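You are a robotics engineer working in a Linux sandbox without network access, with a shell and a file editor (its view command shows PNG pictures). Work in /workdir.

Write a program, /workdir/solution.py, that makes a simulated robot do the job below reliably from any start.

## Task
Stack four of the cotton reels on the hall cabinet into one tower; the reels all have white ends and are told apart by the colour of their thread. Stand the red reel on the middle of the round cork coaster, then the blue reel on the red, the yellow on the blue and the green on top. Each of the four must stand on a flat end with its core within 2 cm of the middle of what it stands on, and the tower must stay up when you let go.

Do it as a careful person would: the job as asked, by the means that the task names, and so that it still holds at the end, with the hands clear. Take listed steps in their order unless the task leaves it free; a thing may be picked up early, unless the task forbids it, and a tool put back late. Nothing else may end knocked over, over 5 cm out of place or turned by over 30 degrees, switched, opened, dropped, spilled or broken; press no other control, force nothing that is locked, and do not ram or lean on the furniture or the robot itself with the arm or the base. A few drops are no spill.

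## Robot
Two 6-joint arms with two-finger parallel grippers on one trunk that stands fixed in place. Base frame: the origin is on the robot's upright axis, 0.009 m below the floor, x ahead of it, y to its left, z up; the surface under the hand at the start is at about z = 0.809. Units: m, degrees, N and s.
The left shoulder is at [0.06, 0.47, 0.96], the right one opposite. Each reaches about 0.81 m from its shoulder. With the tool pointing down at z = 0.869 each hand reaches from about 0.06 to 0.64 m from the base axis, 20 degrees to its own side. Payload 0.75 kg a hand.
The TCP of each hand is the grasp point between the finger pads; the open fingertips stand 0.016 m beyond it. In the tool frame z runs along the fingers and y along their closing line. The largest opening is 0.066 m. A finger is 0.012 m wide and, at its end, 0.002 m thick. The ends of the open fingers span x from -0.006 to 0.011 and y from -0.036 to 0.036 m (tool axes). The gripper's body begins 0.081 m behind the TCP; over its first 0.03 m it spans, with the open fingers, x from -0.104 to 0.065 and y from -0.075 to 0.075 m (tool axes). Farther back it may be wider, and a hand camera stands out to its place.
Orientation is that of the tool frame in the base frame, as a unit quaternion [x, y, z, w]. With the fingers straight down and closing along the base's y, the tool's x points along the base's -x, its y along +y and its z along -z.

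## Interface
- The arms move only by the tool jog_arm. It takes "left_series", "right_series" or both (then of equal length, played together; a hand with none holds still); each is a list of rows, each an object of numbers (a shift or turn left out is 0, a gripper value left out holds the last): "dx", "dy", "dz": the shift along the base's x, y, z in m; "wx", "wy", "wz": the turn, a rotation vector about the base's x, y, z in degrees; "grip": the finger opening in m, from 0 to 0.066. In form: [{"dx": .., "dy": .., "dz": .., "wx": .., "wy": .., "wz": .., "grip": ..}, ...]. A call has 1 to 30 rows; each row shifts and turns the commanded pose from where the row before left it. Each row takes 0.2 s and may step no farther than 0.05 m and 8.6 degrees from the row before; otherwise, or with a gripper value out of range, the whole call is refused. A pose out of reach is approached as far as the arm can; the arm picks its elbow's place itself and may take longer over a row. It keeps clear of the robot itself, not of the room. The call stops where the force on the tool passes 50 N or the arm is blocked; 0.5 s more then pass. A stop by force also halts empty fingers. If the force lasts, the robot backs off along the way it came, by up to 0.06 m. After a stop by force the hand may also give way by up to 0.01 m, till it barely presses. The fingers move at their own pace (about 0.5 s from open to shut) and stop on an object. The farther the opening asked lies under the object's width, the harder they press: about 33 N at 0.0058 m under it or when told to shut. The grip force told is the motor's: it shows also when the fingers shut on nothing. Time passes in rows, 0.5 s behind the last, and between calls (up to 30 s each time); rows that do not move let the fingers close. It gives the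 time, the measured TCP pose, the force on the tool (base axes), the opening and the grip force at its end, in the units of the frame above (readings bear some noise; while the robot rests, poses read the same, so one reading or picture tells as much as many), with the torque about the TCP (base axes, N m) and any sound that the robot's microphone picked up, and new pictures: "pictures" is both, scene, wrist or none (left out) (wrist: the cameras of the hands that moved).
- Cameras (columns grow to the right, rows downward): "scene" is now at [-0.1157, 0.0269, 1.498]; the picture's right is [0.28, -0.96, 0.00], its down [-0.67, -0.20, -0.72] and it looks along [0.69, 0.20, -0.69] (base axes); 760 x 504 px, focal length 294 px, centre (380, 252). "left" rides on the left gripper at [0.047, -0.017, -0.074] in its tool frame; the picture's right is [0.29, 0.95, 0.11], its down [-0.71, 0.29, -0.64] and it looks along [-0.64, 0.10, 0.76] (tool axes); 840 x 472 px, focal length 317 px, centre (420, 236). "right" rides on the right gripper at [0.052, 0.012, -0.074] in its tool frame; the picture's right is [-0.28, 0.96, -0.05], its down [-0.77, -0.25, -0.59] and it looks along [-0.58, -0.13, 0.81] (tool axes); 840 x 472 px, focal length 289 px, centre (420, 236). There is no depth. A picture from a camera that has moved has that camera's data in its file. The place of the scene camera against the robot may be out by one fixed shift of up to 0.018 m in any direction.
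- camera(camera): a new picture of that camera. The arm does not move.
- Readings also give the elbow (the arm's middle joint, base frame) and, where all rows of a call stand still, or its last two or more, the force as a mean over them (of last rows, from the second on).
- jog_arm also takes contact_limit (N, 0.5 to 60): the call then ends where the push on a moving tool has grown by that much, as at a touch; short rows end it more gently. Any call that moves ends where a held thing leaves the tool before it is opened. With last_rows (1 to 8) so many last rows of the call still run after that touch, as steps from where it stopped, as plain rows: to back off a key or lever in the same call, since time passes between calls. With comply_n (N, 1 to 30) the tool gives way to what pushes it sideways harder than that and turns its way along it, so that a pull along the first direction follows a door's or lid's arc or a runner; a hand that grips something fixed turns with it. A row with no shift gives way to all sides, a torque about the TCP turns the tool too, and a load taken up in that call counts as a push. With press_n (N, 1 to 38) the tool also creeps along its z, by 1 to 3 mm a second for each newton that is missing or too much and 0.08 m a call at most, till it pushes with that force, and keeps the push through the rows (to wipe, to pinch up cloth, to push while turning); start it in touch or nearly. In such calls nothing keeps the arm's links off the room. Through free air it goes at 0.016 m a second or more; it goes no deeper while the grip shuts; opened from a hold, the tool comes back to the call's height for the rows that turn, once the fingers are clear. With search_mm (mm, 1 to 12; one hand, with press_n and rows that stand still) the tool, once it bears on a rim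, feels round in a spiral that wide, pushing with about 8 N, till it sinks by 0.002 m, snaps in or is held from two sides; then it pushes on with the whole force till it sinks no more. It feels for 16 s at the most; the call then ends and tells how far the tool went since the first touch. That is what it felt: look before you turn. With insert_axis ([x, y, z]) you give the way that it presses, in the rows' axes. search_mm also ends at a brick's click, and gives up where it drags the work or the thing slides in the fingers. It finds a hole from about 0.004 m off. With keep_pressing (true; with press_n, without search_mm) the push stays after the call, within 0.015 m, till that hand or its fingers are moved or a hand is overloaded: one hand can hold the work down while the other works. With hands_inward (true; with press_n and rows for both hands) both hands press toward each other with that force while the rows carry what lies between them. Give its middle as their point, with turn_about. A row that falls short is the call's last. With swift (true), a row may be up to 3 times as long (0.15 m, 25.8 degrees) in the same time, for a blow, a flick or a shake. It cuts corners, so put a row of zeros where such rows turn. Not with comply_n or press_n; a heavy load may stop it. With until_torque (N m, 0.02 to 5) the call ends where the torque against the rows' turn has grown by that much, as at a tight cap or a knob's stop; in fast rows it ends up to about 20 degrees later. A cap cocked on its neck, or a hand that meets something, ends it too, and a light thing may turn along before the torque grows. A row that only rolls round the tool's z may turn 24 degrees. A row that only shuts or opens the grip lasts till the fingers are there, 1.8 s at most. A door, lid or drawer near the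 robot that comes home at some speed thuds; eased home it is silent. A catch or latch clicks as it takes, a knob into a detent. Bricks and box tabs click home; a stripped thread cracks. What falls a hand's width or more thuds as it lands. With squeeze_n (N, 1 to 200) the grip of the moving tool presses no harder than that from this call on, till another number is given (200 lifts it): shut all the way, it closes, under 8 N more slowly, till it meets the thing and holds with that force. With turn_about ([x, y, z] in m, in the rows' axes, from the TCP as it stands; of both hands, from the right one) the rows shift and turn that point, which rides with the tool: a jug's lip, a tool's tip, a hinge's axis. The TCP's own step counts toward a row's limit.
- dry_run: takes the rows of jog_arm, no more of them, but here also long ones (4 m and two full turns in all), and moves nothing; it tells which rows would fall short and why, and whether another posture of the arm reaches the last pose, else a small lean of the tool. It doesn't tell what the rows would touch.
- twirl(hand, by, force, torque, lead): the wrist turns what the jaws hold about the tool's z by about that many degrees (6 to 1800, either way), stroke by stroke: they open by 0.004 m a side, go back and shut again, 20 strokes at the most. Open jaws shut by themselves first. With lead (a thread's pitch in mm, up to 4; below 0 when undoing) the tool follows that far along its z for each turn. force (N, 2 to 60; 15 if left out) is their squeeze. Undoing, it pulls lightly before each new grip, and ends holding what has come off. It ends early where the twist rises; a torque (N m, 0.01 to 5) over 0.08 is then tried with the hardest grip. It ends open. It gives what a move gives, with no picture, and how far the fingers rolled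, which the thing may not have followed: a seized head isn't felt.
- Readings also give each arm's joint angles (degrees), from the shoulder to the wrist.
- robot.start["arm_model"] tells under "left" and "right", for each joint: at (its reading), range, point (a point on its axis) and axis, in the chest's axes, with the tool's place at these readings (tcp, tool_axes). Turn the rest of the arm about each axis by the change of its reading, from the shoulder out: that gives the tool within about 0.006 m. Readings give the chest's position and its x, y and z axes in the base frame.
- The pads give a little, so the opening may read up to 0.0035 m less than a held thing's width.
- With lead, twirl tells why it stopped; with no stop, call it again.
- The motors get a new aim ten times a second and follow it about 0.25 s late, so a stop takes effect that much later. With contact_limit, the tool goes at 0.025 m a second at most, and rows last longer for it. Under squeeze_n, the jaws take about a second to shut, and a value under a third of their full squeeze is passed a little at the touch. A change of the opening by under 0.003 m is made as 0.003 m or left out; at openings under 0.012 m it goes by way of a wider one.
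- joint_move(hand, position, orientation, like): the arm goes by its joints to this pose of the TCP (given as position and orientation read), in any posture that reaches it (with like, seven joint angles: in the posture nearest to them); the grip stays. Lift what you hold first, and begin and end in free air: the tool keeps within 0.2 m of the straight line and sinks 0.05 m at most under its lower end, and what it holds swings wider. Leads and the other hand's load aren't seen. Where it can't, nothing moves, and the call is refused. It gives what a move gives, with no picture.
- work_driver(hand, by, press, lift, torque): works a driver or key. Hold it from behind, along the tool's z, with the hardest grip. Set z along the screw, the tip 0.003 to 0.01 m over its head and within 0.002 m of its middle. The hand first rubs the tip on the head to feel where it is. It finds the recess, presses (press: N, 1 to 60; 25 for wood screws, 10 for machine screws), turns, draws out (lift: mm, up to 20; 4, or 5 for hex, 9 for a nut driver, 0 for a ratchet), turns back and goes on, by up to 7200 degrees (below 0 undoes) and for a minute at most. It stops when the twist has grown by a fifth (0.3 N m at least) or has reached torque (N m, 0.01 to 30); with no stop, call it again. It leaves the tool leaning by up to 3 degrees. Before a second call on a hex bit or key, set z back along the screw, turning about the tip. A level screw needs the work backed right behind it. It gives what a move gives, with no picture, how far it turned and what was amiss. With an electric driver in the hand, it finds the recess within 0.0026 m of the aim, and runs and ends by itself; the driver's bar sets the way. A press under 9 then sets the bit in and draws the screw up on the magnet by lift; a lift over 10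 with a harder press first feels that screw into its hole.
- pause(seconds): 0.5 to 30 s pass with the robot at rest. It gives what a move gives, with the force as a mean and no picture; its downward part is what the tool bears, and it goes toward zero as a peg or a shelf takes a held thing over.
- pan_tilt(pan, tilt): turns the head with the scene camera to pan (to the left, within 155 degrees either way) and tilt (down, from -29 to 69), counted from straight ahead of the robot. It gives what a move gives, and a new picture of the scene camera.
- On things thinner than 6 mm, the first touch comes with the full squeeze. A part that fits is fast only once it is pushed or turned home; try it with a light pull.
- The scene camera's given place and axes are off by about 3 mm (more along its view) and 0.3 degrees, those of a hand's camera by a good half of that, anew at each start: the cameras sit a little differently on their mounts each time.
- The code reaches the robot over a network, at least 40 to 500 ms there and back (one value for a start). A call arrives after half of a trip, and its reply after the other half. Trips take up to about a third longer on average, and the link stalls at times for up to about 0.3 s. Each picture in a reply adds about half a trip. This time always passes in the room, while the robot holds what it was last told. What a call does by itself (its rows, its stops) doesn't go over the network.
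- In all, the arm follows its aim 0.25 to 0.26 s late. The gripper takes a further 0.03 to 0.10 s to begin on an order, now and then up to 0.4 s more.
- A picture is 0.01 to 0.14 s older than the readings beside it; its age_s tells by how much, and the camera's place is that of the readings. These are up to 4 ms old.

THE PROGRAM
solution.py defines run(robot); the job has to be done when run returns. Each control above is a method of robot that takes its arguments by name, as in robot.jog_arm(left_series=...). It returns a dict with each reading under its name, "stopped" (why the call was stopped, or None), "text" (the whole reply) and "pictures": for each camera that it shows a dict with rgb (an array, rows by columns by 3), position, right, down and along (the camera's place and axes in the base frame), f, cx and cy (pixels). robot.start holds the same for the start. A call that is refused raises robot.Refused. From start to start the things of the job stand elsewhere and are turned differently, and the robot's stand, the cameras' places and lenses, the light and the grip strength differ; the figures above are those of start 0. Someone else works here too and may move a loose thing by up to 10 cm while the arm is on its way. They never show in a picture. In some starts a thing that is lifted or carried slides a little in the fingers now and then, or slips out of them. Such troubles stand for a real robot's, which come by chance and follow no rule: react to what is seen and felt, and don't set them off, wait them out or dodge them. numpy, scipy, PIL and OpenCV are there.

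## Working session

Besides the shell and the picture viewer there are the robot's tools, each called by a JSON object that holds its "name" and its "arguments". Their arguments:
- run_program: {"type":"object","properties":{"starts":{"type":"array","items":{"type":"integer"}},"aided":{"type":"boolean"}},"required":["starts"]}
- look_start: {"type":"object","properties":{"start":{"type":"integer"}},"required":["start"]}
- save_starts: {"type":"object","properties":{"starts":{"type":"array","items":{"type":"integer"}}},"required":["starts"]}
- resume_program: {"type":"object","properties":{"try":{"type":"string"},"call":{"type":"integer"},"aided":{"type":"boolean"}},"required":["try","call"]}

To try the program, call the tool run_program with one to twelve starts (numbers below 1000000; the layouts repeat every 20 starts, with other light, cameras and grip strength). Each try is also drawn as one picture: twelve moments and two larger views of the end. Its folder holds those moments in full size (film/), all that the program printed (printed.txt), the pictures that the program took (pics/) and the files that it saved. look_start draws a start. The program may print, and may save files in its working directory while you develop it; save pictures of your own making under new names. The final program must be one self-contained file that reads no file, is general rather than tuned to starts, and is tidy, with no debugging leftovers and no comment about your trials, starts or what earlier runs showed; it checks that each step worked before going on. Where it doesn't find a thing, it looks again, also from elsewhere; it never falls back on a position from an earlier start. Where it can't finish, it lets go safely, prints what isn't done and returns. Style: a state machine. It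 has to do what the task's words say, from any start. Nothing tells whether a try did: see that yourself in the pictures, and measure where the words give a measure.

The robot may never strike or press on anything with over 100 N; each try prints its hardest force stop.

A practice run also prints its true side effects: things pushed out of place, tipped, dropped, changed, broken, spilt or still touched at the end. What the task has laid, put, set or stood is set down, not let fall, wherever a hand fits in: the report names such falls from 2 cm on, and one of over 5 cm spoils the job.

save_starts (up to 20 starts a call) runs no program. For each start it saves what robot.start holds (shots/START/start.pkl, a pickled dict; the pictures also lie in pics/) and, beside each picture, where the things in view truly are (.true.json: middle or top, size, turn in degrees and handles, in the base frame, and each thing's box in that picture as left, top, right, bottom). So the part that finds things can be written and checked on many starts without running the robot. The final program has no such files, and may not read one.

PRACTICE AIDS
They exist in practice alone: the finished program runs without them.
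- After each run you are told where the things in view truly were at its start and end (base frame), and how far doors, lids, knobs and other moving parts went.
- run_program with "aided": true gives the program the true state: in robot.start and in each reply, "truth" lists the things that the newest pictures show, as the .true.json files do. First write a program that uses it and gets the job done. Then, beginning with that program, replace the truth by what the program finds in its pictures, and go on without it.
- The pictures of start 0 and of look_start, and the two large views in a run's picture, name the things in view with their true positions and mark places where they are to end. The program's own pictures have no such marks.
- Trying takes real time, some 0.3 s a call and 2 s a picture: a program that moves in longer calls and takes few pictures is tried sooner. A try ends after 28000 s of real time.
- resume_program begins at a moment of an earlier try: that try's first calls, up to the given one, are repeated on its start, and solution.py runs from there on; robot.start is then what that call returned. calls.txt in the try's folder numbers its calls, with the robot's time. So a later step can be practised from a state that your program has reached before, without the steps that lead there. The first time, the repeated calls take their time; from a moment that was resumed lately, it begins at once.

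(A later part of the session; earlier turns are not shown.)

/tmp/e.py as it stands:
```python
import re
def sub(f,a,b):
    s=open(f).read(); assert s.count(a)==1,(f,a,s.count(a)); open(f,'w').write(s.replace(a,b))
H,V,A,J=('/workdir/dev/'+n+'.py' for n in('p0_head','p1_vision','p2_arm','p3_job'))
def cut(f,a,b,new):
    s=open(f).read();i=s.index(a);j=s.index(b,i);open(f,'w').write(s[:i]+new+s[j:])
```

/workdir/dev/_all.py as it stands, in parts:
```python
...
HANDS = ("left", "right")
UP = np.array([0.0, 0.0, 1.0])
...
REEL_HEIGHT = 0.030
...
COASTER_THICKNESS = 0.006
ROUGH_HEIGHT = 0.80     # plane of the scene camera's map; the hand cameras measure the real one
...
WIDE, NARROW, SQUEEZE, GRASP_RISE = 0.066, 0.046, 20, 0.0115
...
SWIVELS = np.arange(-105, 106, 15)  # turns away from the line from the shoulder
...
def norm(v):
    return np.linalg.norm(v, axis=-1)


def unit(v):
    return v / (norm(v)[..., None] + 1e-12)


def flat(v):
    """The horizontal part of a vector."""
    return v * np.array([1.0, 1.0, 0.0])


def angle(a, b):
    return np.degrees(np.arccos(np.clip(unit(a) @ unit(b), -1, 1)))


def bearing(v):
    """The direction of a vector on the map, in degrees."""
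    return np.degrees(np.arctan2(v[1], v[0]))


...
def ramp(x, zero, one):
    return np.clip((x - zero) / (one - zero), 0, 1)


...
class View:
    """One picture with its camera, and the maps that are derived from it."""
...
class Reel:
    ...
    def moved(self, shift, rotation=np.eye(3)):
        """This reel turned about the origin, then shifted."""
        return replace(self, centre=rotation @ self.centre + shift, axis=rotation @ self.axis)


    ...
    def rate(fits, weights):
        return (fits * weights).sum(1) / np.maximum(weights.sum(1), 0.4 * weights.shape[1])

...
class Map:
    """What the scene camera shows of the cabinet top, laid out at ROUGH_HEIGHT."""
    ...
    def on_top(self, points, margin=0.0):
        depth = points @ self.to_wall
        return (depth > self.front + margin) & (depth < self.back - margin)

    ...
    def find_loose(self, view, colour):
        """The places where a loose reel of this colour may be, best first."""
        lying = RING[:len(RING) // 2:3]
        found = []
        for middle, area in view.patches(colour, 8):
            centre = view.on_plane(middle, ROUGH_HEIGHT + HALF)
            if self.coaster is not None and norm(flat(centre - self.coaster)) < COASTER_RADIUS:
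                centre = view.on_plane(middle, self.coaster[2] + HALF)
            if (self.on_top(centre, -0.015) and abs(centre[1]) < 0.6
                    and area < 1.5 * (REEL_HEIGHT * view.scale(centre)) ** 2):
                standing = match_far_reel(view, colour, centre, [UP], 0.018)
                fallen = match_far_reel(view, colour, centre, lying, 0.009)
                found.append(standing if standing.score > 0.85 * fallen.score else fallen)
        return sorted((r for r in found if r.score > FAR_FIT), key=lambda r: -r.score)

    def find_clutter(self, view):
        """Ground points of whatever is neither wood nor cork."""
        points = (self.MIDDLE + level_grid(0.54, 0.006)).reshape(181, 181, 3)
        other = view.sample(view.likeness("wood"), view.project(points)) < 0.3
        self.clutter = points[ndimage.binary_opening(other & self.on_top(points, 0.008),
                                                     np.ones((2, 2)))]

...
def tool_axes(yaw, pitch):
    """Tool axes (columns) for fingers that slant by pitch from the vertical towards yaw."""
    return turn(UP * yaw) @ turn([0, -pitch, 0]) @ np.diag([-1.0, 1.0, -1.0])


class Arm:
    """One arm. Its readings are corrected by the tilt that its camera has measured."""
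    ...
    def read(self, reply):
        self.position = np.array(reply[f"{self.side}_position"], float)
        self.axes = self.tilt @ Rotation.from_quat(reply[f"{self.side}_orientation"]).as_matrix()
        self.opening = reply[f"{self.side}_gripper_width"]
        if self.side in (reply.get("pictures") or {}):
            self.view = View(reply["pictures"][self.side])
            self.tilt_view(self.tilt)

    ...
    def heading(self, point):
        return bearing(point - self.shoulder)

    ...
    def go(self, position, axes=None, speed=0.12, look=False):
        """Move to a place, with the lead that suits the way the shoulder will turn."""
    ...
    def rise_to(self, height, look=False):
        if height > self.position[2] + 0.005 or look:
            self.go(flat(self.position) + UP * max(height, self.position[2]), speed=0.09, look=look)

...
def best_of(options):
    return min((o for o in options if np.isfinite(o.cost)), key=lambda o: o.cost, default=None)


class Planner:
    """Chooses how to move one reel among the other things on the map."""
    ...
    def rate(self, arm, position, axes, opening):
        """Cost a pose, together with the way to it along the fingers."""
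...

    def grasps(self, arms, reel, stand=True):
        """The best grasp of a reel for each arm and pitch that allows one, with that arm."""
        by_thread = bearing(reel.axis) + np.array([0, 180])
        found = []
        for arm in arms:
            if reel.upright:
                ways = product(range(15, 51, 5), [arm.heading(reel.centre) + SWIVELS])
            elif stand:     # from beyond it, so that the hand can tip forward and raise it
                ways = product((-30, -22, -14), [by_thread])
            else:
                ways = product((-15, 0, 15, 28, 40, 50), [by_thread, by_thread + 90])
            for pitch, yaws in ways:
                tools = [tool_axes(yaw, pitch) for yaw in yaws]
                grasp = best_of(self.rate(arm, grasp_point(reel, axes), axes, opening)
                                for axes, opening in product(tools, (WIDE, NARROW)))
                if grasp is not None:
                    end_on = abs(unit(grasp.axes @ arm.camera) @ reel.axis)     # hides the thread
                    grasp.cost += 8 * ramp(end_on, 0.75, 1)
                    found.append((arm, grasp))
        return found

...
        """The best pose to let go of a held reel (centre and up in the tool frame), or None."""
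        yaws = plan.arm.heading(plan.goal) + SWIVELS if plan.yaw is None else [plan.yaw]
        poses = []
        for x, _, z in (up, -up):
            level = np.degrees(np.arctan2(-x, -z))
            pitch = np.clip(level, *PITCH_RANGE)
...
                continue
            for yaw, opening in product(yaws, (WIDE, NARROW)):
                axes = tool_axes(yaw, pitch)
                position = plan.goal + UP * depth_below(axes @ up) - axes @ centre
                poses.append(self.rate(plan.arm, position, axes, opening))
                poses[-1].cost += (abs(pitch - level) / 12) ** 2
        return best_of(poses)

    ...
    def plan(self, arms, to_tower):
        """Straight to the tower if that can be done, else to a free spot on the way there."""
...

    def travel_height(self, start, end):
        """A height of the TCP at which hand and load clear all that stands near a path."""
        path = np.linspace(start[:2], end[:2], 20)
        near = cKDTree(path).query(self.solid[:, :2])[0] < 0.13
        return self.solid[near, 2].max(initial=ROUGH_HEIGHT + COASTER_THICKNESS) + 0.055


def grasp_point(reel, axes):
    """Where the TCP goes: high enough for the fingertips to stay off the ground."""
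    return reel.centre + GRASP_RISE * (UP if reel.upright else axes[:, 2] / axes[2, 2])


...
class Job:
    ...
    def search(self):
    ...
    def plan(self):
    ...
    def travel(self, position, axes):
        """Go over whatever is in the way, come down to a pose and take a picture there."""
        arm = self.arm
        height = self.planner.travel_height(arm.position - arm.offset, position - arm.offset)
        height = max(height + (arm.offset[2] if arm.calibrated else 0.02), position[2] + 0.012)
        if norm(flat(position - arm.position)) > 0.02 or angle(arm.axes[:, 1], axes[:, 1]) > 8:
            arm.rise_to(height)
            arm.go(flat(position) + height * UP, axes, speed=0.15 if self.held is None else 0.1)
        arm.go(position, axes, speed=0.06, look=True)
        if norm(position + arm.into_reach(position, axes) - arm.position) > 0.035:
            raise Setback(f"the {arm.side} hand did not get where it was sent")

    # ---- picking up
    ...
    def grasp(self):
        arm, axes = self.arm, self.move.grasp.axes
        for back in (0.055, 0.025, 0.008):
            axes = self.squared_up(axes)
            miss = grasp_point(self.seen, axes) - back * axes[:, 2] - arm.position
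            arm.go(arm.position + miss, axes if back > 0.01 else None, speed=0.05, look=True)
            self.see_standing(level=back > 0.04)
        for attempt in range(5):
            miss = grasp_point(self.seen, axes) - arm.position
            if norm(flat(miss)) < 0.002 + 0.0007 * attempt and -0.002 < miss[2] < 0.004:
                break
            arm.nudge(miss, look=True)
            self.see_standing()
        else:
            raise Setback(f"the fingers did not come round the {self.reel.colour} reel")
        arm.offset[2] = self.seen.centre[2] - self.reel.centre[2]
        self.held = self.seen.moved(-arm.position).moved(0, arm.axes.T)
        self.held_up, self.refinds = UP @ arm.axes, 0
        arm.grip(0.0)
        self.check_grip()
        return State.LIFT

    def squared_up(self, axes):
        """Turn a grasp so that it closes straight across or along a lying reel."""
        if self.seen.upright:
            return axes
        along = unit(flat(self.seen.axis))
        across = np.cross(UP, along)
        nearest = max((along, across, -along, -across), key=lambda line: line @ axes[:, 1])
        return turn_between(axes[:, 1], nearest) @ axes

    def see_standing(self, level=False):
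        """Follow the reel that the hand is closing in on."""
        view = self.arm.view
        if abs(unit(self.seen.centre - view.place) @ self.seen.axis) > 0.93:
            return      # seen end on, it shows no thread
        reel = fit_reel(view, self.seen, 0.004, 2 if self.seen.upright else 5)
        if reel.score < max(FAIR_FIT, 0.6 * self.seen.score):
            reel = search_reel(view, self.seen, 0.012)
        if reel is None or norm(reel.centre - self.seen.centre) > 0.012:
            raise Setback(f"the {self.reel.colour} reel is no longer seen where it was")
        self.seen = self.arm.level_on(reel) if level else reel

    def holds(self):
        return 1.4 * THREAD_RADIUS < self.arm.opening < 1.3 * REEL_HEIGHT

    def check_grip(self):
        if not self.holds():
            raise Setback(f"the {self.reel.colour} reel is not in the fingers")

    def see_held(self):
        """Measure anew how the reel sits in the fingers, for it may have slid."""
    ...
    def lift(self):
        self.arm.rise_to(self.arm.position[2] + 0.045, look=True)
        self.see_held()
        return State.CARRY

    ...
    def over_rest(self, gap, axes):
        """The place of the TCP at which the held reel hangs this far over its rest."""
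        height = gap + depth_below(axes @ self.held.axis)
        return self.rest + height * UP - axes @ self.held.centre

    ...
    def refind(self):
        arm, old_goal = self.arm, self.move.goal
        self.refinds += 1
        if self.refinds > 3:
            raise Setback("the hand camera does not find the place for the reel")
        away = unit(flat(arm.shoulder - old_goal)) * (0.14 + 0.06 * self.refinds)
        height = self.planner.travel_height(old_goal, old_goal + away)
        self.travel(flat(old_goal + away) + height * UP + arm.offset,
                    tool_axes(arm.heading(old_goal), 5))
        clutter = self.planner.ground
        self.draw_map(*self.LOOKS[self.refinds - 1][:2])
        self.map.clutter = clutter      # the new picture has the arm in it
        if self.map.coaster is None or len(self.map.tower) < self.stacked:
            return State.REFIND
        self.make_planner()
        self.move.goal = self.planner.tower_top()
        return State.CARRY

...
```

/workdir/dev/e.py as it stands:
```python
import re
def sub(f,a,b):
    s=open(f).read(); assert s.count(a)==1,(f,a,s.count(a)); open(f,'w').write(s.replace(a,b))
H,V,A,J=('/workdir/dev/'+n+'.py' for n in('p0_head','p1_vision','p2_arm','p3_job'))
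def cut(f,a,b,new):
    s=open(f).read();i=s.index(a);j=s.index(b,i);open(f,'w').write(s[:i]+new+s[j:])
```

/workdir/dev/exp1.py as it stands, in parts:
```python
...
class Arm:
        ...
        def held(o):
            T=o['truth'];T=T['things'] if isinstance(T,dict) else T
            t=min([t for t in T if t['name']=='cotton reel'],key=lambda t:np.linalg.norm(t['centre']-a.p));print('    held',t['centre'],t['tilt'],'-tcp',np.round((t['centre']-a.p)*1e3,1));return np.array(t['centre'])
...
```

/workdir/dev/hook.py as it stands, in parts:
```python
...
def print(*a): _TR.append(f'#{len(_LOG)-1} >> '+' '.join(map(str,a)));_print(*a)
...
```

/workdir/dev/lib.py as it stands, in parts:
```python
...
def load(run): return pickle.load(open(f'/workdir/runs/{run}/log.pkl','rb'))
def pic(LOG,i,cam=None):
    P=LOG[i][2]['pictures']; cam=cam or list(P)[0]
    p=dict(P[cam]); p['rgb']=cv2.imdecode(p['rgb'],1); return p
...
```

View /tmp/w.png

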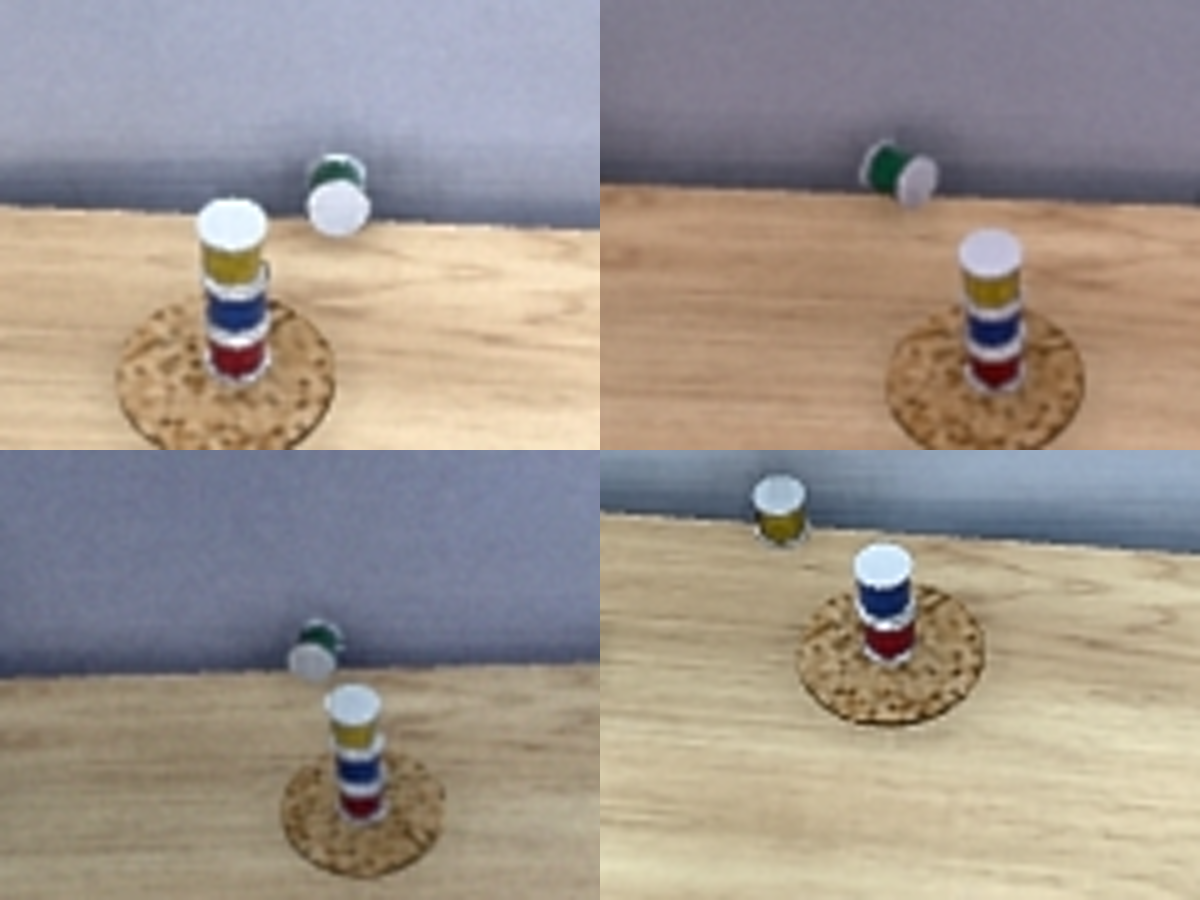

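```bash
cd /tmp && mkdir -p /workdir/dev/bak2 && cp /workdir/dev/p?_*.py /workdir/dev/bak2/ && cat > ed7.py <<'E'
from e import *
sub(V,'self.on_top(centre, -0.015)','self.on_top(centre, -0.03)')
sub(A,'''                ways = product((-15, 0, 15, 28, 40, 50), [by_thread, by_thread + 90])
            for pitch, yaws in ways:
                tools = [tool_axes(yaw, pitch) for yaw in yaws]
                grasp = best_of(self.rate(arm, grasp_point(reel, axes), axes, opening)
                                for axes, opening in product(tools, (WIDE, NARROW)))
                if grasp is not None:
                    end_on = abs(unit(grasp.axes @ arm.camera) @ reel.axis)     # hides the thread
                    grasp.cost += 8 * ramp(end_on, 0.75, 1)
                    found.append((arm, grasp))
        return found
''','''X''')
cut(A,'''    def grasps(self''','''    def release''','''    def grasp(self, arm, reel, axes, opening):
        """Cost a grasp: it should be square to the reel and leave its thread in view."""
        pose = self.rate(arm, grasp_point(reel, axes), axes, opening)
        askew = 45 - abs(angle(axes[:, 1], reel.axis) % 90 - 45)
        end_on = abs(unit(axes @ arm.camera) @ reel.axis)
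        pose.cost += (askew / 12) ** 2 + 8 * ramp(end_on, 0.75, 1)
        return pose

    def grasps(self, arms, reel, stand=True):
        """The best grasp of a reel for each arm and pitch that allows one, with that arm."""
        found = []
        for arm in arms:
            if reel.upright:
                pitches, yaws = range(15, 51, 5), arm.heading(reel.centre) + SWIVELS
            elif stand:     # by the thread and from beyond it, so that tipping forward raises it
                pitches, yaws = (-30, -22, -14), bearing(reel.axis) + np.array([0, 180])
            else:
                pitches, yaws = range(-10, 51, 10), bearing(reel.axis) + np.arange(0, 360, 15)
            for pitch in pitches:
                grasp = best_of(self.grasp(arm, reel, tool_axes(yaw, pitch), opening)
                                for yaw, opening in product(yaws, (WIDE, NARROW)))
                if grasp is not None:
                    found.append((arm, grasp))
        return found

''')
cut(A,'''    def travel_height''','''def grasp_point''','''    def travel_heights(self, start, end):
        """Heights of the TCP over both ends of a straight path that clears all things near it."""
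        shares = np.linspace(0, 1, 21)
        distances = norm(flat(self.solid - (start + shares[:, None, None] * (end - start))))
        lower = np.clip(distances - 0.08, 0, None)      # the gripper widens only higher up
        tops = np.where(distances < 0.14, self.solid[:, 2] - lower, 0)
        least = tops.max(1, initial=ROUGH_HEIGHT + COASTER_THICKNESS) + 0.055
        last = max(least.max(), end[2] + 0.012)
        return np.max((least - shares * last)[:-1] / (1 - shares[:-1])), last


''')
cut(J,'''        height = self.planner.travel_height(arm.position''','''        arm.go(position, axes, speed=0.06''','''        if norm(flat(position - arm.position)) > 0.02 or angle(arm.axes[:, 1], axes[:, 1]) > 8:
            offset = arm.offset if arm.calibrated else 0.02 * UP
            first, last = self.planner.travel_heights(arm.position - offset, position - offset)
            arm.rise_to(first + offset[2])
            arm.go(flat(position) + (last + offset[2]) * UP, axes,
                   speed=0.15 if self.held is None else 0.1)
''')
cut(J,'''        height = self.planner.travel_height(old_goal''','''        clutter = ''','''        self.travel(old_goal + away + 0.075 * UP + arm.offset, tool_axes(arm.heading(old_goal), 5))
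''')
sub(J,'''            axes = self.squared_up(axes)
''','')
sub(J,'''        self.held = self.seen.moved(-arm.position).moved(0, arm.axes.T)
        self.held_up''','''        self.held = self.seen.moved(-arm.position).moved(0, arm.axes.T)
        by_ends = abs(self.held.axis[1]) > 0.7      # the closing fingers will square it up
        self.held.axis = unit(self.held.axis * ([0, 1, 0] if by_ends else [1, 0, 1]))
        self.held_up''')
cut(J,'''    def squared_up''','''    def see_standing''','')
sub(J,'''        self.see_held()
        self.arm.go(self.over_rest(0.012''','''        self.check_grip()
        self.arm.go(self.over_rest(0.012''')
sub(J,'< 1.3 * REEL_HEIGHT','< 1.45 * REEL_HEIGHT')
E
python ed7.py; cd /workdir; cat > /tmp/w.py <<'E'
import sys,re,time;sys.path.insert(0,'/workdir/dev')
from lib import *
import types
for r,col in ((304,'green'),(312,'green'),(317,'green'),(308,'yellow')):
    run=f'020_start{r}';LOG,EV=load(run)
    st=dict(LOG[0][2]);st['pictures']={c:pic(LOG,0,c) for c in st['pictures']}
    arms=[Arm(types.SimpleNamespace(start=st),s) for s in HANDS]
    c0=int(re.search(rf'#(\d+) \*+ staged fall {col}',open(f'/workdir/runs/{run}/trace.txt').read())[1])
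    for c in [i for i,l in enumerate(LOG) if l[0]=='pan_tilt' and i>c0][:3:2]:
        M=Map(View(pic(LOG,c),far=True));print(run,c,[(x.centre[:2],round(bearing(x.axis)),round(x.score,2),round(M.back-x.centre@M.to_wall,3)) for x in M.candidates[col]])
        if not M.candidates[col]: continue
        for n in range(len(M.tower),0,-1):
            t0=time.time();P=Planner(M,M.candidates[col][0],M.tower,n,[]);P.solid=P.solid[P.solid[:,2]<M.tower[n-1].centre[2]+.016];p=P.plan(arms,True)
            print('   ',n,p and (p.arm.side,round(angle(p.grasp.axes[:,2],-UP)),round(bearing(p.grasp.axes[:,1])-90),p.grasp.opening,round(p.grasp.cost,1),p.stand),round(time.time()-t0))
            if p: break
E
python /tmp/w.py | sed 's/np.float64//g'; grep -B3 "SIGHT: the" runs/020_start308/trace.txt | cut -c1-200
```

```text
020_start304 299 [(array([ 0.559 , -0.0418]), 165, (0.42), (-0.011))]
    3 None 2
    2 None 2
    1 ('right', 40, 0, 0.066, (14.7), False) 2
020_start304 305 [(array([ 0.5585, -0.0405]), 165, (0.46), (-0.01))]
    3 None 2
    2 None 1
    1 ('right', 40, 0, 0.066, (14.7), False) 2
020_start312 222 [(array([0.5792, 0.0857]), 45, (0.71), (-0.004)), (array([0.5848, 0.4509]), 105, (0.31), (0.01)), (array([0.5483, 0.4796]), 135, (0.3), (0.048))]
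    3 ('left', 40, 0, 0.066, (21.7), False) 2
020_start312 230 [(array([0.5791, 0.0859]), 45, (0.72), (-0.004))]
    3 ('left', 40, 0, 0.066, (21.8), False) 2
020_start317 154 [(array([0.5692, 0.0601]), 0, (0.61), (-0.007))]
    3 None 1
    2 None 1
    1 ('left', 40, 0, 0.066, (12.7), False) 2
020_start317 160 [(array([0.5669, 0.06  ]), 0, (0.65), (-0.007))]
    3 None 2
    2 None 2
    1 ('left', 40, 0, 0.066, (13.0), False) 2
020_start308 107 [(array([0.5775, 0.1148]), 0, (0.76), (0.004))]
    2 None 0
    1 ('left', 45, -4, 0.066, (5.5), True) 0
020_start308 114 [(array([0.5763, 0.1147]), 0, (0.76), (0.005))]
    2 None 0
    1 ('left', 45, -5, 0.066, (5.8), True) 0
#117 search: SURVEY
#120 draw_map: coaster [480.5 48.1 806.0] tower [0.73, 0.67] yellow [292.5 362.5 815.0] s0.34 lean 0.0; green [478.3 227.9 815.0] s0.78 lean 0.0
#120 plan: SIGHT yellow left pitch 40 swivel 75 open 0.066 cost 4.2 tower True stand True
#126 >> SIGHT: the yellow reel is not where the map has it
--
#182 search: SURVEY
#185 draw_map: coaster [480.9 47.8 806.0] tower [0.76, 0.68] yellow [292.4 362.4 815.0] s0.33 lean 0.0; green [478.3 227.9 815.0] s0.78 lean 0.0
#186 plan: SIGHT yellow left pitch 40 swivel 75 open 0.066 cost 4.4 tower True stand True
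#191 >> SIGHT: the yellow reel is not where the map has it
--
#243 search: SURVEY
#246 draw_map: coaster [482.6 48.7 806.0] tower [0.73, 0.7] yellow [520.6 48.6 821.0] s0.30 lean 0.0; green [480.9 228.9 815.0] s0.76 lean 0.0
#247 plan: SIGHT yellow left pitch 30 swivel 30 open 0.066 cost 2.8 tower True stand True
#249 >> SIGHT: the yellow reel has moved
--
#284 draw_map: coaster [480.9 48.4 806.0] tower [0.74, 0.71] green [478.5 227.5 815.0] s0.78 lean 0.0
#292 search: PLAN
#292 plan: SIGHT yellow left pitch 45 swivel 30 open 0.066 cost 6.1 tower True stand True
#294 >> SIGHT: the yellow reel has moved
```

```bash
cd /workdir && ls dev && wc -l dev/p*.py && cat dev/build.sh && cat dev/p0_head.py
```

```text
_all.py
bak1
bak2
build.sh
col.py
e.py
exp1.py
hook.py
joints.py
lib.py
m_scene0.png
m_scene10.png
mkset.py
moves.py
p0_head.py
p1_old.txt
p1_vision.py
p2_arm.py
p3_job.py
play.py
reels_scene.png
set.pkl
slides.py
t_co.py
t_co2.py
t_false.py
t_fit.py
t_h.py
t_held.py
t_hue.py
t_lying.py
t_map.py
t_map2.py
t_ov.py
t_plan.py
t_rest.py
t_scores.py
t_sup.py
t_tower.py
trouble.py
w.png
  124 dev/p0_head.py
  417 dev/p1_vision.py
  368 dev/p2_arm.py
  461 dev/p3_job.py
   34 dev/play.py
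 1404 total
#!/bin/bash
# build.sh [dev ["staged mishaps"]]  -> solution.py from the parts; "dev" appends the recorder
cd /workdir; cat dev/p0_head.py dev/p1_vision.py dev/p2_arm.py dev/p3_job.py > solution.py
[ "$1" = dev ] && cat dev/hook.py >> solution.py
[ -n "$2" ] && { echo "STAGED='$2'.split(',')" >> solution.py; cat dev/trouble.py >> solution.py; }
python -c "import solution"
"""Stack the red, blue, yellow and green cotton reels on the cork coaster.

The scene camera maps the cabinet top. A planner chooses the hand and a slanted
grasp that is in reach and clear of everything else. At that slant the hand
camera sees both the held reel and what it is to stand on, so grasping and
setting down are steered by sight. The class Job at the end is the state machine.
"""
from copy import copy
from dataclasses import dataclass, replace
from enum import Enum, auto
from itertools import product

import cv2
import numpy as np
from scipy import ndimage
from scipy.spatial import cKDTree
from scipy.spatial.transform import Rotation

ORDER = ("red", "blue", "yellow", "green")
HANDS = ("left", "right")
UP = np.array([0.0, 0.0, 1.0])
RING = np.array([[np.cos(a), np.sin(a), 0] for a in np.radians(range(0, 360, 5))])

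# Sizes of the things, m.
REEL_HEIGHT = 0.030
HALF = REEL_HEIGHT / 2
END_RADIUS = 0.0147
END_THICKNESS = 0.003
THREAD_RADIUS = 0.0135
COASTER_RADIUS = 0.05
COASTER_THICKNESS = 0.006
ROUGH_HEIGHT = 0.80     # plane of the scene camera's map; the hand cameras measure the real one

# Colours are log ratios (red against cyan, green against blue), balanced on the wood.
WOOD = np.array([0.30, 0.24])
WOOD_HUE = 38
# Thread: hue and its tolerance in degrees; the saturation where it begins to count, and in full.
THREADS = {"red": (-3, 25, 0.25, 0.9), "blue": (219, 27, 0.2, 0.75),
           "yellow": (56, 12, 0.5, 0.9), "green": (140, 38, 0.2, 0.75)}
# Least scores of a reel's outline in the scene camera: on the tower, and anywhere else.
TOWER_FIT, FAR_FIT = 0.19, 0.3
# The same in a hand camera: fair, and beyond doubt.
FAIR_FIT, GOOD_FIT = 0.33, 0.55

# Grasping: openings (m), squeeze (N), height of the TCP over a reel's centre (m).
WIDE, NARROW, SQUEEZE, GRASP_RISE = 0.066, 0.046, 20, 0.0115
PITCH_RANGE = (-30, 50)             # slants at which the gripper's body stays off the top
SWIVELS = np.arange(-105, 106, 15)  # turns away from the line from the shoulder
SAFE_LEAN = 27                      # a reel let go at this lean settles on its end
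WALL_GAP = 0.01                     # between the cabinet and the wall

# Least forward lean of each upper arm, degrees: a boiler hangs just behind the left shoulder.
ARM_LEAN = {"left": 9, "right": -20}

RANDOM = np.random.default_rng(0)


# ---------------------------------------------------------------- geometry

def norm(v):
    return np.linalg.norm(v, axis=-1)


def unit(v):
    return v / (norm(v)[..., None] + 1e-12)


def flat(v):
    """The horizontal part of a vector."""
    return v * np.array([1.0, 1.0, 0.0])


def angle(a, b):
    return np.degrees(np.arccos(np.clip(unit(a) @ unit(b), -1, 1)))


def bearing(v):
    """The direction of a vector on the map, in degrees."""
    return np.degrees(np.arctan2(v[1], v[0]))


def corner(a, b, opposite):
    """The angle between two sides of a triangle."""
    return np.degrees(np.arccos(np.clip((a * a + b * b - opposite ** 2) / (2 * a * b), -1, 1)))


def turn(rotation_vector):
    return Rotation.from_rotvec(rotation_vector, degrees=True).as_matrix()


def turn_between(a, b):
    """The least rotation that takes direction a to direction b."""
    return turn(unit(np.cross(a, b)) * angle(a, b))


def frame_around(direction):
    """Three orthonormal rows, the last of which is the direction."""
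    last = unit(direction)
    first = unit(np.cross(last, np.eye(3)[np.argmin(abs(last))]))
    return np.array([first, np.cross(last, first), last])


def level_grid(within, step):
    """Horizontal offsets that fill a square."""
    line = step * np.arange(-round(within / step), round(within / step) + 1)
    return np.stack(np.meshgrid(line, line, [0.0]), -1).reshape(-1, 3)


def ramp(x, zero, one):
    return np.clip((x - zero) / (one - zero), 0, 1)


def maximise(score, start, spread, rounds=12, count=200):
    """Cross-entropy search; score rates a batch of parameter rows."""
    mean, cover = np.array(start, float), np.diag(np.square(spread) + 1e-14)
    for _ in range(rounds):
        steps = RANDOM.standard_normal((count, len(mean))) @ np.linalg.cholesky(cover).T
        steps[0] = 0
        best = steps[np.argsort(-score(mean + steps))[:count // 8]]
        mean = mean + best.mean(0)
        cover = 0.15 * cover + 0.4 * best.T @ best / len(best) + 0.45 * np.cov(best.T)
    return mean
```

```bash
cd /workdir && cat dev/p2_arm.py
```

```text
# ---------------------------------------------------------------- the arms

class Setback(Exception):
    """A step did not work; the state machine recovers from it."""


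def tool_axes(yaw, pitch):
    """Tool axes (columns) for fingers that slant by pitch from the vertical towards yaw."""
    return turn(UP * yaw) @ turn([0, -pitch, 0]) @ np.diag([-1.0, 1.0, -1.0])


class Arm:
    """One arm. Its readings are corrected by the tilt that its camera has measured."""

    RISING_LEAD = 0.036     # how far the command runs ahead of a rising hand, per metre of reach
    SINKING_LEAD = (-0.012, 0.007)

    def __init__(self, robot, side):
        self.robot, self.side = robot, side
        model = robot.start["arm_model"][side]
        shoulder, elbow, wrist = (np.array(model["point"][i]) for i in (1, 3, 5))
        self.upper, self.fore = norm(elbow - shoulder), norm(wrist - elbow)
        self.hand = norm(np.array(model["tcp"]) - wrist)
        self.shoulder = shoulder + robot.start["chest position"]
        self.tilt = np.eye(3)
        self.offset = np.zeros(3)   # from the map to this arm's readings
        self.calibrated = False
        self.lead = 0.0             # commanded height above the reached one
        self.view = None
        self.read(robot.start)
        self.camera = self.to_tool(self.view.place)
        self.camera_body = self.to_tool(self.view.place - 0.01 * self.view.axes[2])

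    def read(self, reply):
        self.position = np.array(reply[f"{self.side}_position"], float)
        self.axes = self.tilt @ Rotation.from_quat(reply[f"{self.side}_orientation"]).as_matrix()
        self.opening = reply[f"{self.side}_gripper_width"]
        if self.side in (reply.get("pictures") or {}):
            self.view = View(reply["pictures"][self.side])
            self.tilt_view(self.tilt)

    def tilt_view(self, rotation):
        self.view.place = self.position + rotation @ (self.view.place - self.position)
        self.view.axes = self.view.axes @ rotation.T

    def level_on(self, reel):
        """Take a standing reel as a plumb line; gives the reel in the corrected frame."""
        if angle(reel.axis, UP) > 9:
            return reel
        rotation = turn_between(reel.axis, UP)
        self.tilt, self.axes = rotation @ self.tilt, rotation @ self.axes
        self.tilt_view(rotation)
        return reel.moved(-self.position).moved(self.position, rotation)

    def to_tool(self, point):
        return (point - self.position) @ self.axes

    def heading(self, point):
        return bearing(point - self.shoulder)

    def swivel(self, position, axes):
        """How far the hand is turned away from the line from the shoulder."""
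        return (bearing(axes[:, 1]) - self.heading(position) + 90) % 360 - 180

    def run(self, rows, look=False, **options):
        reply = self.robot.jog_arm(**{f"{self.side}_series": rows},
                                   pictures="wrist" if look else "none", **options)
        aimed = self.position[2] + self.lead + sum(row.get("dz", 0) for row in rows)
        self.read(reply)
        self.lead = float(np.clip(aimed - self.position[2], -0.02, 0.03))
        if reply["stopped"] or "out of reach" in reply["text"]:
            self.lead = 0.0     # the robot has set its command anew
        if reply["stopped"]:
            raise Setback(f"the {self.side} arm was stopped: {reply['stopped']}")

    def look(self):
        self.run([{"dx": 0.0}], look=True)

    def nudge(self, shift, axes=None, speed=0.03, look=False, lead=None):
        """Shift the command, turn the tool to the given axes, and let the arm settle.

        First the command swings about the shoulder to the given lead. That takes up
        the joint's play, and the hand stays where it is.
        """
        spin = np.zeros(3)
        if axes is not None:
            spin = Rotation.from_matrix(axes @ self.axes.T).as_rotvec(degrees=True)
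        count = int(np.clip(np.ceil(max(norm(shift) / (0.2 * speed), norm(spin) / 5)), 1, 26))
        shares = np.linspace(0, 1, count + 1)[:, None]
        out = np.array([self.into_reach(self.position + s * shift, turn(s * spin) @ self.axes)
                        for s in shares])
        bulge = np.maximum(norm(out) - np.linspace(norm(out[0]), norm(out[-1]), count + 1), 0)
        path = shares * shift + bulge[:, None] * unit(out)
        steps = [np.r_[step, spin / count] for step in np.diff(path, axis=0)]
        if lead is None:
            lead = min(self.lead, 0.003) if shift[2] < 0 else self.lead
        if lead != self.lead:
            reach = self.position - self.shoulder
            swing = np.cross(flat(reach), UP) * (lead - self.lead) / norm(flat(reach)) ** 2
            steps.insert(0, np.r_[np.cross(swing, reach), np.degrees(swing)])
        rows = [dict(zip(("dx", "dy", "dz", "wx", "wy", "wz"), s.tolist())) for s in steps]
        self.run(rows + [{"dx": 0.0}] * (3 if look else 1), look)

    def go(self, position, axes=None, speed=0.12, look=False):
        """Move to a place, with the lead that suits the way the shoulder will turn."""
        final = self.axes if axes is None else axes
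        position = position + self.into_reach(position, final)
        if abs(self.swivel(position, final) - self.swivel(self.position, self.axes)) > 130:
            halfway = (self.position + position) / 2    # the short way round may pass a stop
            self.nudge(halfway - self.position, tool_axes(self.heading(halfway), 15), speed)
        lift = self.elevation(position, final) - self.elevation(self.position, self.axes)
        if lift > 0.5:
            lead = max(self.lead, self.RISING_LEAD * norm(flat(self.position - self.shoulder)))
        else:
            lead = min(self.lead, 0.0)
        self.nudge(position - self.position, axes, speed, look, lead)
        if lift < -3:
            self.lead = float(np.clip(self.lead, *self.SINKING_LEAD))

    def rise_to(self, height, look=False):
        if height > self.position[2] + 0.005 or look:
            self.go(flat(self.position) + UP * max(height, self.position[2]), speed=0.09, look=look)

    def grip(self, opening):
        self.run([{"grip": float(min(opening, WIDE))}, {"dx": 0.0}, {"dx": 0.0}], squeeze_n=SQUEEZE)

    def park(self, aside=0.73):
        """Draw the hand aside, out of the scene camera's way."""
        place = np.array([0.3, aside * self.shoulder[1], ROUGH_HEIGHT + 0.23])
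        axes = tool_axes(self.heading(place), 0)
        place += self.into_reach(place, axes)
        if norm(place - self.position) > 0.035:
            self.rise_to(ROUGH_HEIGHT + 0.2)
            self.go(place, axes, speed=0.17)

    def wrist(self, position, axes):
        """The wrist as seen from the shoulder."""
        return position - self.hand * axes[:, 2] - self.shoulder

    def elevation(self, position, axes):
        """The angle of the upper arm from straight down."""
        wrist = self.wrist(position, axes)
        return angle(wrist, -UP) + corner(self.upper, norm(wrist), self.fore)

    def into_reach(self, position, axes):
        """The level shift that a pose needs for the arm to keep its least lean and some bend."""
        wrist = self.wrist(position, axes)
        lean = np.radians(ARM_LEAN[self.side])
        drop = min(abs(self.upper * np.cos(lean) - wrist[2]), self.fore)
        least = self.upper * np.sin(lean) + np.sqrt(self.fore ** 2 - drop ** 2)
        most = np.sqrt(max((self.upper + self.fore - 0.008) ** 2 - wrist[2] ** 2, 0))
        distance = norm(flat(wrist))
        return unit(flat(wrist)) * (np.clip(distance, least, most) - distance)

    def strain(self, position, axes):
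        """A cost for stretching the arm or twisting its wrist; infinite out of reach."""
        fingers, wrist = axes[:, 2], self.wrist(position, axes)
        spare = self.upper + self.fore - norm(wrist)
        swivel = abs(self.swivel(position, axes))
        if (spare < 0.012 or norm(flat(wrist)) < 0.12 or swivel > 120
                or self.into_reach(position, axes).any()):
            return np.inf
        elbow_axis = unit(np.cross(UP, wrist))
        forearm = turn(elbow_axis * corner(self.fore, norm(wrist), self.upper)) @ unit(wrist)
        wrist_axis = np.cross(forearm, fingers)
        dip = wrist_axis @ elbow_axis   # where this passes zero, the wrist flips over
        if dip < 0.1 or angle(forearm, fingers) > 118 or angle(wrist_axis, axes[:, 1]) > 150:
            return np.inf
        return 3 * ramp(spare, 0.045, 0.012) ** 2 + 2 * ramp(dip, 0.3, 0.1)

    def boxes(self, opening):
        """The gripper as boxes in the tool frame: lower and upper corners."""
        inner = opening / 2
        boxes = [((-0.022, -0.076, -0.108), (0.022, 0.076, -0.079)),
                 ((-0.036, -0.03, -0.24), (0.036, 0.03, -0.1)),
                 ((-0.105, -0.024, -0.135), (-0.03, 0.024, -0.082)),
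                 (self.camera_body - 0.011, self.camera_body + 0.011)]
        for x0, x1, thick, z0, z1 in ((-0.006, 0.007, 0.003, 0.008, 0.016),
                                      (-0.008, 0.014, 0.007, -0.004, 0.008),
                                      (-0.011, 0.022, 0.013, -0.02, -0.004),
                                      (-0.014, 0.031, 0.02, -0.036, -0.02),
                                      (-0.019, 0.036, 0.028, -0.08, -0.036)):
            boxes += [((x0, inner, z0), (x1, inner + thick, z1)),
                      ((x0, -inner - thick, z0), (x1, -inner, z1))]
        return np.array(boxes)


# ---------------------------------------------------------------- planning

@dataclass
class Pose:
    """A tool pose on the map, with the opening of the fingers there and its cost."""
    position: np.ndarray
    axes: np.ndarray
    opening: float
    cost: float


@dataclass
class Plan:
    arm: Arm
    grasp: Pose
    goal: np.ndarray    # the point on the map on which the reel is to rest
    to_tower: bool
    stand: bool = True  # False: a lying reel is only moved
    yaw: float = None   # how the hand is to face as it lets go, where that matters
    cost: float = 0.0


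def best_of(options):
    return min((o for o in options if np.isfinite(o.cost)), key=lambda o: o.cost, default=None)


class Planner:
    """Chooses how to move one reel among the other things on the map."""

    CORNERS = np.array(list(product((0, 1), repeat=3)))

    def __init__(self, chart, reel, others, stacked, shunned):
        self.map, self.reel, self.stacked, self.shunned = chart, reel, stacked, shunned
        self.wall = max(chart.back, reel.centre @ chart.to_wall + END_RADIUS) + WALL_GAP
        self.ground = chart.clutter_without([reel] + others)
        self.solid = np.concatenate([self.ground + UP * h for h in (0.01, 0.022, 0.033)]
                                    + [r.points() for r in others])
        self.maybe = np.concatenate([self.ground[::3] + UP * h for h in (0.06, 0.09, 0.12)])

    def tower_top(self):
        if self.stacked:
            return self.map.tower[self.stacked - 1].centre + HALF * UP
        return self.map.coaster

    @staticmethod
    def distance(points, position, axes, boxes):
        local = (points[norm(points - position) < 0.2] - position) @ axes
        outside = np.maximum(boxes[:, None, 0] - local, local - boxes[:, None, 1])
        return norm(np.maximum(outside, 0)).min(initial=1.0)

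    def rate(self, arm, position, axes, opening):
        """Cost a pose, together with the way to it along the fingers."""
        way = [position - axes[:, 2] * back for back in (0, 0.025, 0.05, 0.1)]
        cost = max(arm.strain(p + arm.offset, axes) for p in (way[0], way[3], way[0] + 0.05 * UP))
        if np.isfinite(cost):
            boxes = arm.boxes(opening)
            corners = position + boxes[:, self.CORNERS, range(3)].reshape(-1, 3) @ axes.T
            room = min(self.wall - (corners @ self.map.to_wall).max(),
                       *(self.distance(self.solid, p, axes, boxes) for p in way))
            cost += 8 * ramp(room, 0.025, 0) ** 2 if room > 0.003 else np.inf
            cost += 0.5 * ramp(self.distance(self.maybe, position, axes, boxes), 0.02, 0)
            swivel, slant = arm.swivel(position, axes), angle(axes[:, 2], -UP)
            cost += (swivel / 50) ** 2 + ((slant - 28) / 14) ** 2 + 1.5 * (opening < WIDE)
            failures = sum(norm(flat(place - position)) < 0.13 and angle(tool[:, 0], axes[:, 0]) < 20
                           for place, tool in self.shunned)
            cost += 2 * max(failures - 1, 0)
        return Pose(position, axes, opening, cost)

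    def grasp(self, arm, reel, axes, opening):
        """Cost a grasp: it should be square to the reel and leave its thread in view."""
        pose = self.rate(arm, grasp_point(reel, axes), axes, opening)
        askew = 45 - abs(angle(axes[:, 1], reel.axis) % 90 - 45)
        end_on = abs(unit(axes @ arm.camera) @ reel.axis)
        pose.cost += (askew / 12) ** 2 + 8 * ramp(end_on, 0.75, 1)
        return pose

    def grasps(self, arms, reel, stand=True):
        """The best grasp of a reel for each arm and pitch that allows one, with that arm."""
        found = []
        for arm in arms:
            if reel.upright:
                pitches, yaws = range(15, 51, 5), arm.heading(reel.centre) + SWIVELS
            elif stand:     # by the thread and from beyond it, so that tipping forward raises it
                pitches, yaws = (-30, -22, -14), bearing(reel.axis) + np.array([0, 180])
            else:
                pitches, yaws = range(-10, 51, 10), bearing(reel.axis) + np.arange(0, 360, 15)
            for pitch in pitches:
                grasp = best_of(self.grasp(arm, reel, tool_axes(yaw, pitch), opening)
                                for yaw, opening in product(yaws, (WIDE, NARROW)))
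                if grasp is not None:
                    found.append((arm, grasp))
        return found

    def release(self, plan, centre, up, slack=0.1):
        """The best pose to let go of a held reel (centre and up in the tool frame), or None."""
        yaws = plan.arm.heading(plan.goal) + SWIVELS if plan.yaw is None else [plan.yaw]
        poses = []
        for x, _, z in (up, -up):
            level = np.degrees(np.arctan2(-x, -z))
            pitch = np.clip(level, *PITCH_RANGE)
            if abs(pitch - level) > (0 if plan.to_tower else SAFE_LEAN) + slack:
                continue
            for yaw, opening in product(yaws, (WIDE, NARROW)):
                axes = tool_axes(yaw, pitch)
                position = plan.goal + UP * depth_below(axes @ up) - axes @ centre
                poses.append(self.rate(plan.arm, position, axes, opening))
                poses[-1].cost += (abs(pitch - level) / 12) ** 2
        return best_of(poses)

    def cheapest(self, plans):
        """The plan whose grasp and release cost least, or None."""
        for plan in plans:
            grasp = plan.grasp
            up = self.reel.axis if plan.stand and not self.reel.upright else UP
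            release = self.release(plan, (self.reel.centre - grasp.position) @ grasp.axes,
                                   up @ grasp.axes)
            plan.cost += np.inf if release is None else grasp.cost + release.cost
        return best_of(plans)

    def free_spots(self, near):
        """Roomy places on the bare top, best first."""
        spots = Map.MIDDLE + level_grid(0.24, 0.02)
        spots = spots[self.map.on_top(spots, 0.06)
                      & (norm(flat(spots - self.map.coaster)) > COASTER_RADIUS + 0.035)]
        room = cKDTree(self.solid[:, :2]).query(spots[:, :2])[0]
        wall = self.map.back - spots @ self.map.to_wall
        merit = np.minimum(room, 0.12) + np.minimum(wall, 0.16) - 0.3 * norm(flat(spots - near))
        chosen = []
        for i in np.argsort(-merit):
            if room[i] > 0.04 and all(norm(spots[i] - other) > 0.05 for other in chosen):
                chosen.append(spots[i])
        return chosen[:6]

    def plan(self, arms, to_tower):
        """Straight to the tower if that can be done, else to a free spot on the way there."""
        upright, grasps = self.reel.upright, self.grasps(arms, self.reel)
        goals = [(spot, False) for spot in self.free_spots(Map.MIDDLE if upright else self.reel.centre)]
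        if to_tower and upright:
            goals.insert(0, (self.tower_top(), True))
        for goal in goals:
            plan = self.cheapest([Plan(*grasp, *goal) for grasp in grasps])
            if plan is not None:
                return plan
        return None if upright else self.plan_shift(arms)

    def plan_shift(self, arms):
        """Move a lying reel to where, and turn it so that, it can be stood up."""
        lies = []
        for arm in arms:
            spots = self.free_spots((2 * Map.MIDDLE + arm.shoulder) / 3)
            for spot, by in product(spots, range(0, 180, 15)):
                reel = Reel(self.reel.colour, spot + END_RADIUS * UP, turn(UP * by) @ self.reel.axis)
                grasp = best_of(grasp for _, grasp in self.grasps([arm], reel))
                if grasp is not None:
                    lies += [(grasp.cost, spot, by), (grasp.cost, spot, by + 180)]
        lies = sorted(lies, key=lambda lie: lie[0])[:80]
        return self.cheapest([
            Plan(arm, grasp, spot, False, False, bearing(grasp.axes[:, 1]) - 90 + by, cost)
            for arm, grasp in self.grasps(arms, self.reel, stand=False) for cost, spot, by in lies])

    def travel_heights(self, start, end):
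        """Heights of the TCP over both ends of a straight path that clears all things near it."""
        shares = np.linspace(0, 1, 21)
        distances = norm(flat(self.solid - (start + shares[:, None, None] * (end - start))))
        lower = np.clip(distances - 0.08, 0, None)      # the gripper widens only higher up
        tops = np.where(distances < 0.14, self.solid[:, 2] - lower, 0)
        least = tops.max(1, initial=ROUGH_HEIGHT + COASTER_THICKNESS) + 0.055
        last = max(least.max(), end[2] + 0.012)
        return np.max((least - shares * last)[:-1] / (1 - shares[:-1])), last


def grasp_point(reel, axes):
    """Where the TCP goes: high enough for the fingertips to stay off the ground."""
    return reel.centre + GRASP_RISE * (UP if reel.upright else axes[:, 2] / axes[2, 2])


def depth_below(axis):
    """How far a reel with this axis reaches below its centre."""
    return HALF * abs(axis[2]) + END_RADIUS * norm(axis[:2])
```

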